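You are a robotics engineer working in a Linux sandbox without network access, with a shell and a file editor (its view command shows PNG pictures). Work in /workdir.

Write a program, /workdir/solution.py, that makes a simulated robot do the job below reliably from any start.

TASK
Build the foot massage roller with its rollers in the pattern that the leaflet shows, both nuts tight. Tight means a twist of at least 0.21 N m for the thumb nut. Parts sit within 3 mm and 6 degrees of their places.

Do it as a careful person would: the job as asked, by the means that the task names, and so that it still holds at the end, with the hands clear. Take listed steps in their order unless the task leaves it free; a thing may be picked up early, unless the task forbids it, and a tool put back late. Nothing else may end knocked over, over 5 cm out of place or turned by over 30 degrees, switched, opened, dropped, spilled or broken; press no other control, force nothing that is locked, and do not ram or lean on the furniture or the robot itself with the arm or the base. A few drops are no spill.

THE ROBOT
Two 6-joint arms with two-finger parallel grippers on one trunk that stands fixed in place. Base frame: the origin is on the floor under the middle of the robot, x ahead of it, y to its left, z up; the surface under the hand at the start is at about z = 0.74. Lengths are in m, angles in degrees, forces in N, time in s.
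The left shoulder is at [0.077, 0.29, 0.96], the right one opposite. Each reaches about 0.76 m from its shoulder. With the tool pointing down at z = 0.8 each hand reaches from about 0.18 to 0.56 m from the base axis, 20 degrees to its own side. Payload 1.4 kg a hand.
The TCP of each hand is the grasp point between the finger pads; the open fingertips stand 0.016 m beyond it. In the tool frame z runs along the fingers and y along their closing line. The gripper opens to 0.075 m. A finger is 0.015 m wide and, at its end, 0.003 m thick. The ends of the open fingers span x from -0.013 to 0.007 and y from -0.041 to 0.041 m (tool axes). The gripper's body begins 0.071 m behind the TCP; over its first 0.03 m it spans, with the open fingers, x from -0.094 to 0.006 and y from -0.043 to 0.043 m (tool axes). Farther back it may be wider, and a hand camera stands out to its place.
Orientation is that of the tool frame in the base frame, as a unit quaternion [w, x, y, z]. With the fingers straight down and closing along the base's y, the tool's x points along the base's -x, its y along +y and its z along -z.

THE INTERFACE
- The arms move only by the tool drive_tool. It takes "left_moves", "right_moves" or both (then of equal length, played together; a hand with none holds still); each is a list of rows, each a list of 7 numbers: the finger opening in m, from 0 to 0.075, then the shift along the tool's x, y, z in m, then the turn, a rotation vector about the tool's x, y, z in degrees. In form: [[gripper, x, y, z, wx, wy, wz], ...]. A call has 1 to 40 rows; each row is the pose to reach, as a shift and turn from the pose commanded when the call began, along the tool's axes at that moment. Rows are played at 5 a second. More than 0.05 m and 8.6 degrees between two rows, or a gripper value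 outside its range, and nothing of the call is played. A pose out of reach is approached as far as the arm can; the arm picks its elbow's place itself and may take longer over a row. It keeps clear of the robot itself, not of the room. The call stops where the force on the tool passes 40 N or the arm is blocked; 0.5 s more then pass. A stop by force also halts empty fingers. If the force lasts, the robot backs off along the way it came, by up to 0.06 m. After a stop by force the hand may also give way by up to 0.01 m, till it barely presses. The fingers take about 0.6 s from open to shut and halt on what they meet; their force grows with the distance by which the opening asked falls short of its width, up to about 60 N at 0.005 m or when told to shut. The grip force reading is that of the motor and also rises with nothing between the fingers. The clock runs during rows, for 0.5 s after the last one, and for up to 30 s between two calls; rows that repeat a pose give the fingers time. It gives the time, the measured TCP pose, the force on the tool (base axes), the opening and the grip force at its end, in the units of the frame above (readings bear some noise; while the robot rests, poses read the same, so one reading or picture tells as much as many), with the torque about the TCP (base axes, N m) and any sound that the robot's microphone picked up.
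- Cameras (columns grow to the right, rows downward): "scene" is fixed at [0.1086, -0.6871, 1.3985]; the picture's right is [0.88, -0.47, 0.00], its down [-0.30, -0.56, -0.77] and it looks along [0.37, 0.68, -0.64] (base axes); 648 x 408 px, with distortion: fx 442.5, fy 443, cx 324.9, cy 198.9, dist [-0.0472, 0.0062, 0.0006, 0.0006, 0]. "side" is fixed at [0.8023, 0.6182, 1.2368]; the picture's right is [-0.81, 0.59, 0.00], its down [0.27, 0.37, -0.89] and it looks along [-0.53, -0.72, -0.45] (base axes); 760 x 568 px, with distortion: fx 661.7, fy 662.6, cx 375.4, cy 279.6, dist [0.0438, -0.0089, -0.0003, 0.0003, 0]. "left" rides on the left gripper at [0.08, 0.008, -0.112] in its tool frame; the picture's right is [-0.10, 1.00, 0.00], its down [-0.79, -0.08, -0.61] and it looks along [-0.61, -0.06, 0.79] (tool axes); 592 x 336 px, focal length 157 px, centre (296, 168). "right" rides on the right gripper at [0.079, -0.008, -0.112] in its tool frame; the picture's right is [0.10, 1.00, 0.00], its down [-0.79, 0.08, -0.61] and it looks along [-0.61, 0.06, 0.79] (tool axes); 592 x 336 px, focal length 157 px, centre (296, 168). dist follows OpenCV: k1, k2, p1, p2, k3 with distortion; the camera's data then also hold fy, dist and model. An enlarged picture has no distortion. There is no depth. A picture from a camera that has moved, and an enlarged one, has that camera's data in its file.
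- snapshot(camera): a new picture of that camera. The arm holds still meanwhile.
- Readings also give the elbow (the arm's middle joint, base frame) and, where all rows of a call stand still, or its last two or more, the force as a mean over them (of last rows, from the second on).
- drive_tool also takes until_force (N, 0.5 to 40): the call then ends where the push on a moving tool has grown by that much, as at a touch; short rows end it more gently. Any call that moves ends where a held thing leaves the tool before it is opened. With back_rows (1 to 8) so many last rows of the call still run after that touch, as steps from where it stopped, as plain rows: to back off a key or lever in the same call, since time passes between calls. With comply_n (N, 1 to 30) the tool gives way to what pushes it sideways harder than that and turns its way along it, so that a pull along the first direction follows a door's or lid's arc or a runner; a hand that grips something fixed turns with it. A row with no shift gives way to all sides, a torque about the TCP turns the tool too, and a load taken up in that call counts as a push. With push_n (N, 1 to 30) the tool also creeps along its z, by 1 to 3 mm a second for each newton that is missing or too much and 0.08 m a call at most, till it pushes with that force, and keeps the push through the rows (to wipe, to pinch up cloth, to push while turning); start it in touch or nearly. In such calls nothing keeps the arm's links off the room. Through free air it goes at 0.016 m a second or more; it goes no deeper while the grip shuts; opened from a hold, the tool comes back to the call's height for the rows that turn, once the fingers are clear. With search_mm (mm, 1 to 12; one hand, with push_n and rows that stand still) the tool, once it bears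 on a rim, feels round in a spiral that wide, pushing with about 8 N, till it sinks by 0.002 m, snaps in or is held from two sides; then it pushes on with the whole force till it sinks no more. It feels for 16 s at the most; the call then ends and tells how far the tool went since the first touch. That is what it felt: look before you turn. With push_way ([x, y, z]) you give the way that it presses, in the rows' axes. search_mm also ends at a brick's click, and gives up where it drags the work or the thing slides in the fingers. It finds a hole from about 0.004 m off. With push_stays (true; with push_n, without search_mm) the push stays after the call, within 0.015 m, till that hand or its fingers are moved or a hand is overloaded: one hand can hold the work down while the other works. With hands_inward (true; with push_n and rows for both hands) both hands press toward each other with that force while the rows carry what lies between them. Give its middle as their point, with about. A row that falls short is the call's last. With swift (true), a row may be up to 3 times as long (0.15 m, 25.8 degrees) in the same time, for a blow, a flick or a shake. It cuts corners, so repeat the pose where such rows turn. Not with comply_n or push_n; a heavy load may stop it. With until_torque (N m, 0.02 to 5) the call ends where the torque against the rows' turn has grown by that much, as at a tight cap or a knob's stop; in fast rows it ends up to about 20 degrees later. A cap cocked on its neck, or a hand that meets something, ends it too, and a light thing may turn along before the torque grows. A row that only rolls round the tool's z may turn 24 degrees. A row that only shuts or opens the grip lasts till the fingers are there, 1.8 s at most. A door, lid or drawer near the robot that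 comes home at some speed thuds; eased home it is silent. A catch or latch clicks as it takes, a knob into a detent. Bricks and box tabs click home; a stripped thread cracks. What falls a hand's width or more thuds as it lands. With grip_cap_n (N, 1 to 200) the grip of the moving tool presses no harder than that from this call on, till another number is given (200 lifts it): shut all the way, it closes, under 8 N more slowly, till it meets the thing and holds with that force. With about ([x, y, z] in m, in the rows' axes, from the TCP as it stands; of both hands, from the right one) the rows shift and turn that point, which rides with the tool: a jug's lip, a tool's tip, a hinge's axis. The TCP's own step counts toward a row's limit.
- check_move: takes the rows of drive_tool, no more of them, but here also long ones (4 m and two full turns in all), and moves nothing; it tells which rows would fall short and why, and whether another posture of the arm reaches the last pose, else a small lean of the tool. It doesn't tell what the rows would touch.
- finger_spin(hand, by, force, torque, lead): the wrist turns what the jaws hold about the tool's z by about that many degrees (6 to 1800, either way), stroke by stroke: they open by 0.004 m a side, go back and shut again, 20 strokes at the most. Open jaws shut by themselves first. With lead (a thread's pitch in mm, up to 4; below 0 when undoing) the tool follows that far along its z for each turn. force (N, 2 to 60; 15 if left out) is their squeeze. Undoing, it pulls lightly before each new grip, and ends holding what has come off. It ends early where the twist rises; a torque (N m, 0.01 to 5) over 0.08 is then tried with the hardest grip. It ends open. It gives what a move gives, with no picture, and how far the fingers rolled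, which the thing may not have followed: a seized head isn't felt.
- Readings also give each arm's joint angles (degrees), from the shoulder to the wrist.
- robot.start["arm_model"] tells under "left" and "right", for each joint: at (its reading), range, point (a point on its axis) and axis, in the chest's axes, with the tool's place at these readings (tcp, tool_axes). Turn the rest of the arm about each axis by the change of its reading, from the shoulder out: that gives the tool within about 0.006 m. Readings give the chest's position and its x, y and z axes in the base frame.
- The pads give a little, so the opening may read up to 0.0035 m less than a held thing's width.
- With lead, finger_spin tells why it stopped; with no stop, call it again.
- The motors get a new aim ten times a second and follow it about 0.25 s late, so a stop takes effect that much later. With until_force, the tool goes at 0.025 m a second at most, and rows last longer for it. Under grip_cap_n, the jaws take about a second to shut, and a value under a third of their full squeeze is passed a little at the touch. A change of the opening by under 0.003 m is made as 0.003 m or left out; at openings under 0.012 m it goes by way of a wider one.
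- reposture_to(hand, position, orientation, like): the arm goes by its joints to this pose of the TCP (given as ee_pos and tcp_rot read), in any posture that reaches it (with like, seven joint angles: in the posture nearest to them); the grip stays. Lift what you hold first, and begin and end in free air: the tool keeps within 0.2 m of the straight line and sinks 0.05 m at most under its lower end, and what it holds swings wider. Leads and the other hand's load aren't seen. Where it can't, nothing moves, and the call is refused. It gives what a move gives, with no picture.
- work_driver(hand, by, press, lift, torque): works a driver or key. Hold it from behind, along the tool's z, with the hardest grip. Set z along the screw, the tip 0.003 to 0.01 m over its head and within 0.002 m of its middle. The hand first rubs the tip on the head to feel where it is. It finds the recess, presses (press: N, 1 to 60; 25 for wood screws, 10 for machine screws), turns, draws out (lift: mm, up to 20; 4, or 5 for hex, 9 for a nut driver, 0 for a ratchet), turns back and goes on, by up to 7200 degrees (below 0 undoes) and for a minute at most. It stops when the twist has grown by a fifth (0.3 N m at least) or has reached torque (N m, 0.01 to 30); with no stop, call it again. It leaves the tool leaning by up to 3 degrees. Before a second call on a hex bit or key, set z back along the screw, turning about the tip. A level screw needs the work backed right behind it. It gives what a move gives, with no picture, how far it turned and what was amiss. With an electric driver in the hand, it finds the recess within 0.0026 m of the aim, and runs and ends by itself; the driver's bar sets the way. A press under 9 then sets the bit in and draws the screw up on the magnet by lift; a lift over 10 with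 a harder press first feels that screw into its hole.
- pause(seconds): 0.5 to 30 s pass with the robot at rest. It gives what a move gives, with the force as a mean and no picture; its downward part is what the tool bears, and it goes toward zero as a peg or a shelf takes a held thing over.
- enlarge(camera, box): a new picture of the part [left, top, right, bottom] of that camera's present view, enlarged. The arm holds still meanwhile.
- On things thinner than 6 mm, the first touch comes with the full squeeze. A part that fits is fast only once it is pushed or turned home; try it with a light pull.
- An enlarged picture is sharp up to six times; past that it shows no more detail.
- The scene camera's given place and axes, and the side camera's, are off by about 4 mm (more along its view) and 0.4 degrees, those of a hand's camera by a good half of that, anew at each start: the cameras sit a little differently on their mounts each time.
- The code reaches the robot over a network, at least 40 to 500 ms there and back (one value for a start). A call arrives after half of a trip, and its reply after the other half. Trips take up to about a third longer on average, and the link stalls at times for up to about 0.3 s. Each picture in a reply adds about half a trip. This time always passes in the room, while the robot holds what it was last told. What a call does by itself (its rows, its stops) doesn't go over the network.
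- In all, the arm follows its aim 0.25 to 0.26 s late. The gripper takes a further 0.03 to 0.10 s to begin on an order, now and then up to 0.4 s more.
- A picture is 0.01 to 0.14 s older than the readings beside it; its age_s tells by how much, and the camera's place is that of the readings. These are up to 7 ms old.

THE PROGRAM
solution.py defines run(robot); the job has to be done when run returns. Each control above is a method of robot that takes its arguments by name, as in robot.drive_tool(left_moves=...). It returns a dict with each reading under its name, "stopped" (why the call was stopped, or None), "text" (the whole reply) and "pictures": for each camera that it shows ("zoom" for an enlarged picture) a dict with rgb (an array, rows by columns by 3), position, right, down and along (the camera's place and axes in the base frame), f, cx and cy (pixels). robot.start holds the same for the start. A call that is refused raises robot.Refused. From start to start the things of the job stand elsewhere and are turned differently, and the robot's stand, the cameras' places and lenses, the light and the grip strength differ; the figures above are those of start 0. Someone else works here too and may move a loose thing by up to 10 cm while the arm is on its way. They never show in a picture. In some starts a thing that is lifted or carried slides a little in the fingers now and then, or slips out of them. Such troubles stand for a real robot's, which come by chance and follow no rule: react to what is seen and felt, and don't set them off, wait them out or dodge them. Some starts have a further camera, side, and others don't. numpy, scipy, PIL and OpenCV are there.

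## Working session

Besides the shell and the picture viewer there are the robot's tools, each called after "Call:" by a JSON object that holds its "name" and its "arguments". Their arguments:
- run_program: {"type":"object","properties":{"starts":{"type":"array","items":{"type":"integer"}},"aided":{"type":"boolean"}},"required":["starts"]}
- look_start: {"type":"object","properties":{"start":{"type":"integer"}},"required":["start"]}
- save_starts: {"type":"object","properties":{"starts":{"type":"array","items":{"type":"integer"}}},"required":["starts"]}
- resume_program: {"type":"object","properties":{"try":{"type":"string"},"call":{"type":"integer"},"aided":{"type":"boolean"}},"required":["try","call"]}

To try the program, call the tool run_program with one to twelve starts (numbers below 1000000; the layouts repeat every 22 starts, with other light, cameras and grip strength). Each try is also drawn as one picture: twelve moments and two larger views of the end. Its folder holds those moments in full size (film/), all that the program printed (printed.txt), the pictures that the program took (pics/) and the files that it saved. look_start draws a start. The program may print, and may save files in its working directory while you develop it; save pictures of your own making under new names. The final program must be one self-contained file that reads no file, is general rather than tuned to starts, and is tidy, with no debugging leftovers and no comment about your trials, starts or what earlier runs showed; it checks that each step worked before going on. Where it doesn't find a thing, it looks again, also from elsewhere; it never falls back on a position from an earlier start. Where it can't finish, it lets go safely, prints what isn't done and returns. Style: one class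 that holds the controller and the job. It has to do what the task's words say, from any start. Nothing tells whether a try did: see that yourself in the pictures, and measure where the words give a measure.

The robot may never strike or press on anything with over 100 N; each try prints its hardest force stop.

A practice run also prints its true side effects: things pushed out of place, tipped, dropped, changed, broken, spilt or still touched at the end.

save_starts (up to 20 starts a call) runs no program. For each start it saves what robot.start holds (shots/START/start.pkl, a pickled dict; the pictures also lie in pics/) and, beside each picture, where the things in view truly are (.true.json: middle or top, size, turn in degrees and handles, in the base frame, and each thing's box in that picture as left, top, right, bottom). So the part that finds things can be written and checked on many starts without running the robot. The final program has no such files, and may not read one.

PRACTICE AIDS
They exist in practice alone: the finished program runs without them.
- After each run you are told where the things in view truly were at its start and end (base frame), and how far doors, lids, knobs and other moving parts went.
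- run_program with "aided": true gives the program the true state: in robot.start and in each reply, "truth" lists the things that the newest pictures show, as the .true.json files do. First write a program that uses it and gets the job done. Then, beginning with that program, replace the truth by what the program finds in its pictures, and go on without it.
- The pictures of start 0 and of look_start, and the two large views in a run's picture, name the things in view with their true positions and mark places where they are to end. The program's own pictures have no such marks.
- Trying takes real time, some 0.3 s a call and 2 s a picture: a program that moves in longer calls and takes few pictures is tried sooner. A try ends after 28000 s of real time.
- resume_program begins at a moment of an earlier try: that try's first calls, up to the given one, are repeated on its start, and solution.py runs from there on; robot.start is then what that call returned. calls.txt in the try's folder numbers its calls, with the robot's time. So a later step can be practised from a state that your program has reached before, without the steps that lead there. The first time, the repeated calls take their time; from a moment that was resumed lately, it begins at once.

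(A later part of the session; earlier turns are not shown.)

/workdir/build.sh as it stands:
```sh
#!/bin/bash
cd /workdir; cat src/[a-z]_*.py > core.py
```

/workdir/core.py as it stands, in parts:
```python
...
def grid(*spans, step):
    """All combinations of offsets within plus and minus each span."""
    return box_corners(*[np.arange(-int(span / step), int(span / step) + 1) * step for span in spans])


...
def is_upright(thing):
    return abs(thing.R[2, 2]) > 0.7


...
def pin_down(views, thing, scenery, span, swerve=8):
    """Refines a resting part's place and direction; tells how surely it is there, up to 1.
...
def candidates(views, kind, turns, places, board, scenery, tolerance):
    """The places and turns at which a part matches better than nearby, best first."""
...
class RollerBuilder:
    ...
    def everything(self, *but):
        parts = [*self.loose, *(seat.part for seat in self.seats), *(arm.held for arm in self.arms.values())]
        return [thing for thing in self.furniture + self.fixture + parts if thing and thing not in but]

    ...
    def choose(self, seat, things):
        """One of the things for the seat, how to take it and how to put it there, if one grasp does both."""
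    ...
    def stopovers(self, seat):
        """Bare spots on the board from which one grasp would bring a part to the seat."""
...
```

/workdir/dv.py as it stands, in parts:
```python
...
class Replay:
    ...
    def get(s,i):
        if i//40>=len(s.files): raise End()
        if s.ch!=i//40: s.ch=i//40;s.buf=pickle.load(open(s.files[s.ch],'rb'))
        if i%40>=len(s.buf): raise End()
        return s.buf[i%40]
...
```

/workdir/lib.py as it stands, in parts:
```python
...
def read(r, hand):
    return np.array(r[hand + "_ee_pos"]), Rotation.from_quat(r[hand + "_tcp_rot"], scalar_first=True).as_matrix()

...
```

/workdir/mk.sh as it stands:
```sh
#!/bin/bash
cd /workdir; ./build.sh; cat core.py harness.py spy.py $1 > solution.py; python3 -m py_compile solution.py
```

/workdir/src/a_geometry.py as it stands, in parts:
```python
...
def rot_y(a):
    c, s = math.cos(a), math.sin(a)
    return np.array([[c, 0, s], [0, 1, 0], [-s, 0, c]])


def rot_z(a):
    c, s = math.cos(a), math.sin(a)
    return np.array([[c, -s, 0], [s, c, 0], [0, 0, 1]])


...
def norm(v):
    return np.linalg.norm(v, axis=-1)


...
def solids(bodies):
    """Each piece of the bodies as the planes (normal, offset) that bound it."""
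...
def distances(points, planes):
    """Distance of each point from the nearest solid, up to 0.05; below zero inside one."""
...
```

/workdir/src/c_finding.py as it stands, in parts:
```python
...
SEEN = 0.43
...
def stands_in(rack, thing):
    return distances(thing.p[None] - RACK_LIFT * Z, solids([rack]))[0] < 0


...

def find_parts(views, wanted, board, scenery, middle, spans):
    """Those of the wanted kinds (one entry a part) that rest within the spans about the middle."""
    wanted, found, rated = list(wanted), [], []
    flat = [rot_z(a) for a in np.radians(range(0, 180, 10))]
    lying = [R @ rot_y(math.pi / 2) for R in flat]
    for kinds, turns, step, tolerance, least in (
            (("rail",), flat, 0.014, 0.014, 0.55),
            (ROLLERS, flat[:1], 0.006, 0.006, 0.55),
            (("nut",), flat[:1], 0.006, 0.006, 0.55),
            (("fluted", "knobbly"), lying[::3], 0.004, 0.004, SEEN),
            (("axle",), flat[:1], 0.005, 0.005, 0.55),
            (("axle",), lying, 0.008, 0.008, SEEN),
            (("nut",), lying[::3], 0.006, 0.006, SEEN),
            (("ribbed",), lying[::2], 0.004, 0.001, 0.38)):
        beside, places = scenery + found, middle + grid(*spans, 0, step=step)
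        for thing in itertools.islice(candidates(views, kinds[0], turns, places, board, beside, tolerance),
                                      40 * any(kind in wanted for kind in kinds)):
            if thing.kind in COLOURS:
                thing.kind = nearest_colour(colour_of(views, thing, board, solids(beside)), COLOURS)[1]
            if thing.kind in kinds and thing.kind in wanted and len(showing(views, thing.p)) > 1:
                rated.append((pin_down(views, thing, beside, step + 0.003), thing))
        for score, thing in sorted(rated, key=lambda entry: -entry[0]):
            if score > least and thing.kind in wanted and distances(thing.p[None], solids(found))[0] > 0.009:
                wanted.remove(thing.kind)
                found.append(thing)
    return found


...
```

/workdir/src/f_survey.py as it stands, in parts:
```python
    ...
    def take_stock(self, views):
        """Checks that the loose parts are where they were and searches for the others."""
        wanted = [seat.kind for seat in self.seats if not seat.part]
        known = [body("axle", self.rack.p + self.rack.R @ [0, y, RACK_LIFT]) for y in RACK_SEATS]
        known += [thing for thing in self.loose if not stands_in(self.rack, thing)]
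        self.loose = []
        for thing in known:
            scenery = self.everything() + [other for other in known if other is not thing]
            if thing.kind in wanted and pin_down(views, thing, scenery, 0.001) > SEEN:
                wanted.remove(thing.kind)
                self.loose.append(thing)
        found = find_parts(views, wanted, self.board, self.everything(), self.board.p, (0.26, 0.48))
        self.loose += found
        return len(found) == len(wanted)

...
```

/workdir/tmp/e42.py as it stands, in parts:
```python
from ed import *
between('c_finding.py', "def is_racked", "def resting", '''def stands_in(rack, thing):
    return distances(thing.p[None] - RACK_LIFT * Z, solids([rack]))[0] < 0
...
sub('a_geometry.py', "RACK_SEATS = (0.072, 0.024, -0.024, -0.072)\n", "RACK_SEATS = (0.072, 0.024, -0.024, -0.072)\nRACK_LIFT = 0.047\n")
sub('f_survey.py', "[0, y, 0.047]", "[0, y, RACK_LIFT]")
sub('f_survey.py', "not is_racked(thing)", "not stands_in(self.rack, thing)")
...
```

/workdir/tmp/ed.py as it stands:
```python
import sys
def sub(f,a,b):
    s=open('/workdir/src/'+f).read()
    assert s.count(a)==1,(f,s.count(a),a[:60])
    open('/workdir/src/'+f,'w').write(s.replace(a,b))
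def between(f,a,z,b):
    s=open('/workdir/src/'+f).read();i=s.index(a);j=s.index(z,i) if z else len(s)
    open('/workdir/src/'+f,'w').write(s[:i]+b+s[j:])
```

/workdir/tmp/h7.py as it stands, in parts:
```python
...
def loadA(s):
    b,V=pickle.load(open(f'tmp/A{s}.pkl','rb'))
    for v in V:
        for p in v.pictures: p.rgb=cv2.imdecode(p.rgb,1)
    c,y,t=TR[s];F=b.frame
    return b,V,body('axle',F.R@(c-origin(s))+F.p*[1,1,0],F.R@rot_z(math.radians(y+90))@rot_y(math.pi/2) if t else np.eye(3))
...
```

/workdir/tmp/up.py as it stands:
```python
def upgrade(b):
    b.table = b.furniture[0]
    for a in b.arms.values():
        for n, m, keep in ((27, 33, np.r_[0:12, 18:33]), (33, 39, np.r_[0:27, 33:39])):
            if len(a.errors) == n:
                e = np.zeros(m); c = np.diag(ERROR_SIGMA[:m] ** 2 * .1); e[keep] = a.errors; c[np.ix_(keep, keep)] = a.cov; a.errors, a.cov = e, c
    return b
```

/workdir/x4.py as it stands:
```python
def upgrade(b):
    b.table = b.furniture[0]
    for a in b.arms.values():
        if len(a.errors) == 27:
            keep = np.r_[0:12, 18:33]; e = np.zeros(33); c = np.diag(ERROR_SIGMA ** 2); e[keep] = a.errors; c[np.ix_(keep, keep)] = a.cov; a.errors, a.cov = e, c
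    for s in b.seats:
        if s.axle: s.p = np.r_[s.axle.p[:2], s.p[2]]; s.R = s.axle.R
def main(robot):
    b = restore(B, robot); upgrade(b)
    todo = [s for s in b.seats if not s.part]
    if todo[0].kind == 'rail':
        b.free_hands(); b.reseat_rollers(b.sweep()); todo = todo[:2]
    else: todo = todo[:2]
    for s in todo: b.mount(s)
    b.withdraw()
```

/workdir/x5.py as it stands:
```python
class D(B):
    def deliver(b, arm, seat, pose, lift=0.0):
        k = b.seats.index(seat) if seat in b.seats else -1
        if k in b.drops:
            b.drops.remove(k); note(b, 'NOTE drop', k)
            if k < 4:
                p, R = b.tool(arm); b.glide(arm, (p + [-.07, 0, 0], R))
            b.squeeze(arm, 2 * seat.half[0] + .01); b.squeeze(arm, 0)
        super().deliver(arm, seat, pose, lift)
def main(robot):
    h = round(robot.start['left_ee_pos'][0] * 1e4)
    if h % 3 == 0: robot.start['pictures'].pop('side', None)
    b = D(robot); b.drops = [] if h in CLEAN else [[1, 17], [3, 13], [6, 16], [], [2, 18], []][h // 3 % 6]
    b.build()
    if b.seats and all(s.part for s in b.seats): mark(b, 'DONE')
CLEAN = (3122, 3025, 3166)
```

View /workdir/tmp/m0.png

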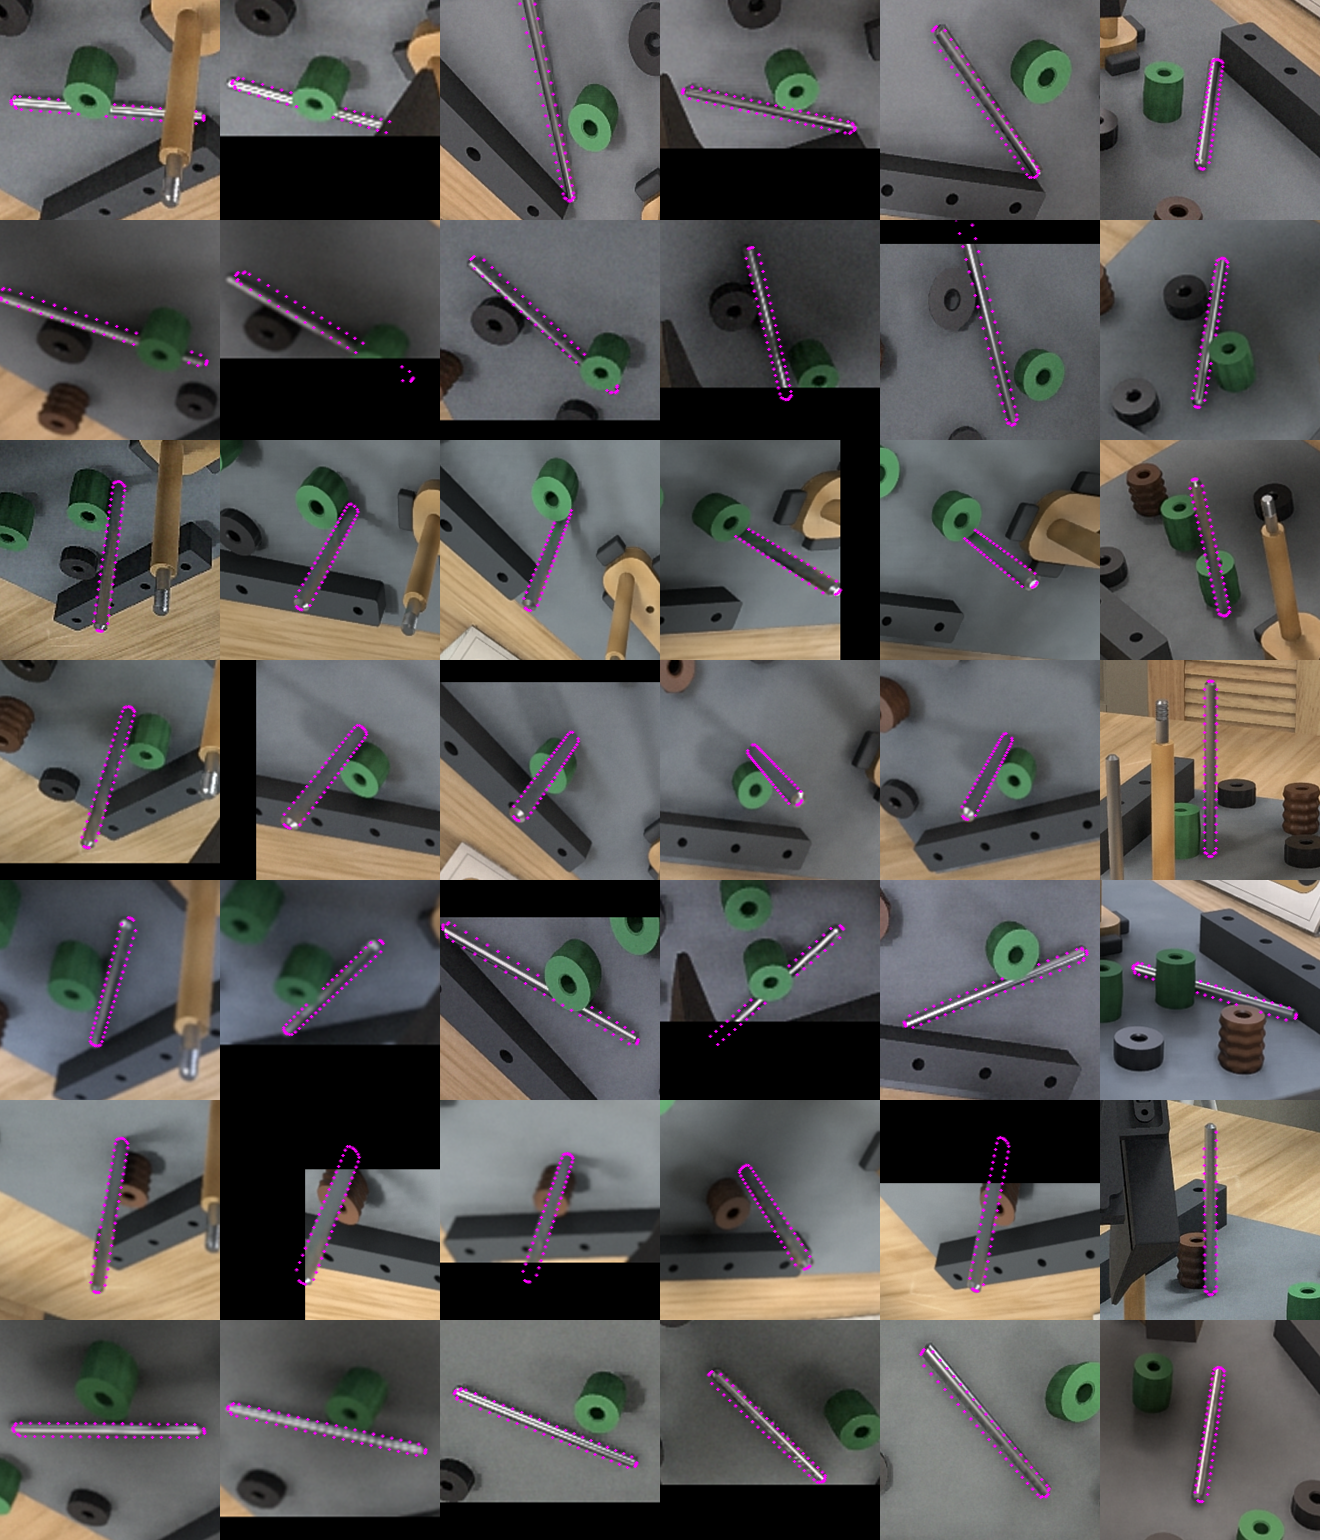

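```bash
cd /workdir && cat > tmp/h8.py <<'EOF'
from tmp.h7 import *
flat = [rot_z(a) for a in np.radians(range(0, 180, 10))]
lying = [R @ rot_y(math.pi / 2) for R in flat]
for s in map(int,sys.argv[1:]):
    b,V,t=loadA(s);sc=[x for x in b.everything() if x.kind!='axle' or is_upright(x)];pl=solids(sc)
    pin_down(V,t,sc,.004,2);t0=time.process_time()
    places=b.board.p+(grid(.12,.315,0,step=.004)-.02*X)@b.board.R.T
    o=sorted([(round(pin_down(V,c,sc,.007),2),i,round(norm(c.p-t.p)*1e3),str((c.p-b.board.p)[:2])) for i,c in enumerate(itertools.islice(candidates(V,'axle',lying,places,b.board,sc,.004),40))])[::-1]
    print(s,is_upright(t),o[:7],time.process_time()-t0)
EOF
(./py tmp/h8.py 66 67 69 70 > tmp/o1.txt 2>&1 & ./py tmp/h8.py 71 80 74 > tmp/o2.txt 2>&1; wait; cat tmp/o1.txt tmp/o2.txt | sed 's/np.float64//g')
```

```text
66 False [((0.5), 5, 0, '[ 0.03 -0.18]'), ((0.48), 7, 223, '[-0.13 -0.03]'), ((0.48), 6, 241, '[-0.13 -0.  ]'), ((0.47), 10, 213, '[-0.13 -0.04]'), ((0.46), 19, 200, '[-0.03  0.01]'), ((0.46), 4, 254, '[-0.13  0.01]'), ((0.45), 15, 212, '[-0.03  0.02]')] 18.282746715000002
67 False [((0.5), 0, 0, '[-0.03 -0.23]'), ((0.47), 1, 267, '[-0.13  0.02]'), ((0.46), 3, 214, '[-0.13 -0.04]'), ((0.44), 32, 102, '[ 0.06 -0.27]'), ((0.44), 4, 202, '[-0.13 -0.05]'), ((0.43), 2, 247, '[-0.13 -0.  ]'), ((0.41), 36, 102, '[ 0.06 -0.19]')] 15.622291635
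69 True [((0.49), 1, 200, '[-0.12 -0.01]'), ((0.49), 0, 233, '[-0.12  0.03]'), ((0.48), 2, 187, '[-0.11 -0.02]'), ((0.47), 5, 147, '[-0.02 -0.02]'), ((0.46), 3, 243, '[-0.12  0.04]'), ((0.41), 17, 173, '[-0.03  0.01]'), ((0.4), 9, 167, '[-0.11 -0.05]')] 14.752207325999997
70 True [((0.42), 2, 221, '[-0.13 -0.04]'), ((0.42), 1, 243, '[-0.13 -0.01]'), ((0.42), 0, 263, '[-0.13  0.02]'), ((0.4), 28, 80, '[ 0.06 -0.22]'), ((0.4), 6, 229, '[-0.03  0.02]'), ((0.4), 4, 191, '[-0.03 -0.02]'), ((0.39), 16, 93, '[ 0.06 -0.25]')] 19.522257515
71 False [((0.48), 0, 1, '[ 0.03 -0.2 ]'), ((0.47), 16, 244, '[-0.13 -0.02]'), ((0.47), 2, 27, '[ 0.04 -0.23]'), ((0.45), 1, 49, '[ 0.05 -0.25]'), ((0.41), 4, 196, '[-0.13 -0.09]'), ((0.4), 9, 231, '[-0.02  0.02]'), ((0.39), 13, 208, '[-0.08 -0.03]')] 18.135223715
80 False [((0.49), 0, 0, '[-0.02 -0.21]'), ((0.46), 2, 8, '[-0.02 -0.22]'), ((0.42), 1, 89, '[ 0.06 -0.24]'), ((0.41), 3, 84, '[ 0.06 -0.21]'), ((0.38), 7, 224, '[-0.03  0.01]'), ((0.38), 6, 86, '[ 0.06 -0.19]'), ((0.38), 5, 16, '[-0.01 -0.2 ]')] 15.200065734999999
74 True [((0.46), 0, 192, '[-0.03 -0.02]'), ((0.41), 21, 82, '[ 0.06 -0.23]'), ((0.4), 1, 230, '[-0.03  0.02]'), ((0.37), 39, 75, '[ 0.06 -0.21]'), ((0.37), 3, 238, '[-0.03  0.03]'), ((0.36), 11, 203, '[ 0.03 -0.01]'), ((0.35), 12, 187, '[ 0.03 -0.02]')] 16.921847825999997
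```

```bash
cd /workdir/tmp && cat > e43.py <<'EOF'
from ed import *
sub('c_finding.py', '''def find_parts(views, wanted, board, scenery, middle, spans):
    """Those of the wanted kinds (one entry a part) that rest within the spans about the middle."""
''', '''def search_ground(kind, board, scenery, step):
    """Where to look for a part; for an axle, only where no long edge could be taken for it."""
    if kind != "axle":
        return board.p + grid(0.26, 0.48, 0, step=step)
    places = board.p + (grid(0.12, 0.315, 0, step=step) - 0.02 * X) @ board.R.T
    return places[distances(places, solids(thing for thing in scenery if 0.05 < thing.half[1] < 0.2)) > 0.02]


def find_parts(views, wanted, board, scenery):
    """Those of the wanted kinds (one entry a part) that rest on the board or near it."""
''')
sub('c_finding.py', '(("axle",), lying, 0.008, 0.008, SEEN)', '(("axle",), lying, 0.004, 0.004, SEEN)')
sub('c_finding.py', "        beside, places = scenery + found, middle + grid(*spans, 0, step=step)\n", "        beside = scenery + found\n        places = search_ground(kinds[0], board, beside, step)\n")
sub('f_survey.py', ", self.board.p, (0.26, 0.48))", ")")
EOF
python3 e43.py; cd ..; ./build.sh; cat > tmp/h8.py <<'EOF'
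from tmp.h7 import *
exec(open('tmp/up.py').read())
for s in map(int,sys.argv[1:]):
    b,V,t=loadA(s);upgrade(b);b.loose=[x for x in b.loose if x.kind!='axle'];t0=time.process_time()
    r=b.take_stock(V);A=[x for x in b.loose if x.kind=='axle' and not stands_in(b.rack,x)]
    seat=next(x for x in b.seats if not x.part)
    c=b.choose(seat,A)
    print(s,r,is_upright(t),[round(norm(x.p-t.p)*1e3) for x in A],round(time.process_time()-t0),c and (c[1].arm.hand,c[1].style,round(c[1].cost,1),round(c[2].cost,1)), c is None and [bool(b.choose(sp,A)) for sp in itertools.islice(b.stopovers(seat),3)])
EOF
(./py tmp/h8.py 66 67 69 70 > tmp/o1.txt 2>&1 & ./py tmp/h8.py 71 80 74 > tmp/o2.txt 2>&1; wait; cat tmp/o1.txt tmp/o2.txt | sed 's/np.float64//g')
```

```text
66 True False [2] 19 ('right', (-80, 0.016, 0), (7.5), (10.1)) False
67 True False [1] 16 ('right', (80, 0.016, 0), (5.7), (4.7)) False
69 True True [0] 2 ('right', (20, 0.008, 0), (1.6), (2.2)) False
70 True True [0] 3 ('right', (30, 0.008, 0), (1.5), (2.2)) False
71 True False [0] 20 ('right', (80, 0.016, 0), (6.4), (5.3)) False
80 True False [2] 17 ('right', (60, 0.016, 0), (6.9), (3.7)) False
74 True True [1] 3 ('right', (30, 0.008, 0), (1.5), (2.4)) False
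```

```bash
cd /workdir/tmp && cat > e44.py <<'EOF'
from ed import *
sub('c_finding.py', "    return places[distances(places, solids(thing for thing in scenery if 0.05 < thing.half[1] < 0.2)) > 0.02]\n", '''    bars = [thing for thing in scenery if thing.kind in ("rail", "frame", "rack")]
    return places[distances(places, solids(bars)) > 0.02]
''')
EOF
python3 e44.py; cd ..; ./build.sh; cat > tmp/hs.py <<'EOF'
from dv import *
for r in sorted(glob.glob('runs/033*')):
    h=round(Replay(r[5:]).start['left_ee_pos'][0]*1e4);print(r[-2:],int(r[-2:])%22,h,h%3==0,[[1, 17], [3, 13], [6, 16], [], [2, 18], []][h // 3 % 6])
EOF
./py tmp/hs.py; grep -l DONE runs/0{29,32,33}*/notes.txt | sed 's/.*start//; s/\/.*//' | awk '{printf "%d(%d) ", $1, $1%22}'
```

```text
46 2 3122 False [6, 16]
50 6 3025 False [1, 17]
59 15 3166 False []
66 0 3403 False [1, 17]
67 1 2964 True [2, 18]
69 3 3117 True [3, 13]
70 4 3037 False [2, 18]
71 5 2666 False [1, 17]
73 7 3183 True []
74 8 3308 False [2, 18]
77 11 2978 False [6, 16]
80 14 2628 True [1, 17]
23(1) 26(4) 30(8) 33(11) 40(18) 50(6) 53(9) 54(10) 56(12) 57(13) 60(16) 61(17) 63(19) 64(20) 65(21) 50(6) 59(15) 73(7) 
```

```bash
cd /workdir && python3 - <<'EOF'
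s=open('x5.py').read()
s=s.replace("b.drops = [] if h in CLEAN else [[1, 17], [3, 13], [6, 16], [], [2, 18], []][h // 3 % 6]","b.drops = {3403: [1, 17], 3117: [3, 13], 2628: [1], 3308: [18]}.get(h, [])").replace("CLEAN = (3122, 3025, 3166)\n","")
open('x5.py','w').write(s)
s=open('x4.py').read()
s=s[s.index('def main'):].replace("; upgrade(b)","")
open('x4.py','w').write(s)
EOF
./mk.sh x5.py && cat > tmp/smoke.py <<'EOF'
from dv import *
import __main__
g=vars(__main__)
for f in ('harness.py','spy.py','x5.py'): exec(open(f).read(),g)
R=Replay('033_start73',stop=int(sys.argv[1]));R.truth=[];type(R).n=property(lambda s:s.i)
try: main(R)
except End: pass
print('\n'.join(NOTES[-12:]))
EOF
time ./py tmp/smoke.py 140
```

```text
113 t163 MARK held
117 t167  seen ['le', 'ri', 'sc'] [-0.35 -0.68  0.66 -0.13 -0.25 -0.  ] 125 0.93
121 t173  settle 5.25 4 0.50
124 t173  seen ['le', 'ri', 'sc'] [ 0.05 -0.18 -0.04  0.05  0.24  0.  ] 126 0.89
124 t173  settle 0.29 0 0.29
126 t178  lower 6.00 True pushed off [-0.32 -0.53  6.16] lag [-0.5  -0.73  0.17 -0.03  0.03  0.03] [0.0, 0.0, 1.6] 7.00
127 t179  lower 0.00 True  off [-0.37 -1.03  0.57] lag [-0.09 -0.5   0.56  0.01 -0.06 -0.04] [0.2, -0.2, 0.8] 7.00
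133 t182 part axle True 0.72 0.94 115 [-0.23 -0.03  0.43 -0.04 -0.02 -0.  ]
133 t182 MARK 3
133 t182 choose 3 axle up [ 0.08 -0.29  0.04] right (30, 0.008, 0) 2.51 2.11 0.00 0
138 t191  settle 10.91 1 1.15
140 t193 pick 0.72 7.00 [ 0.22  0.03  0.02 -0.    0.   -0.  ]
real	0m46.781s
user	0m47.441s
sys	0m0.092s
```

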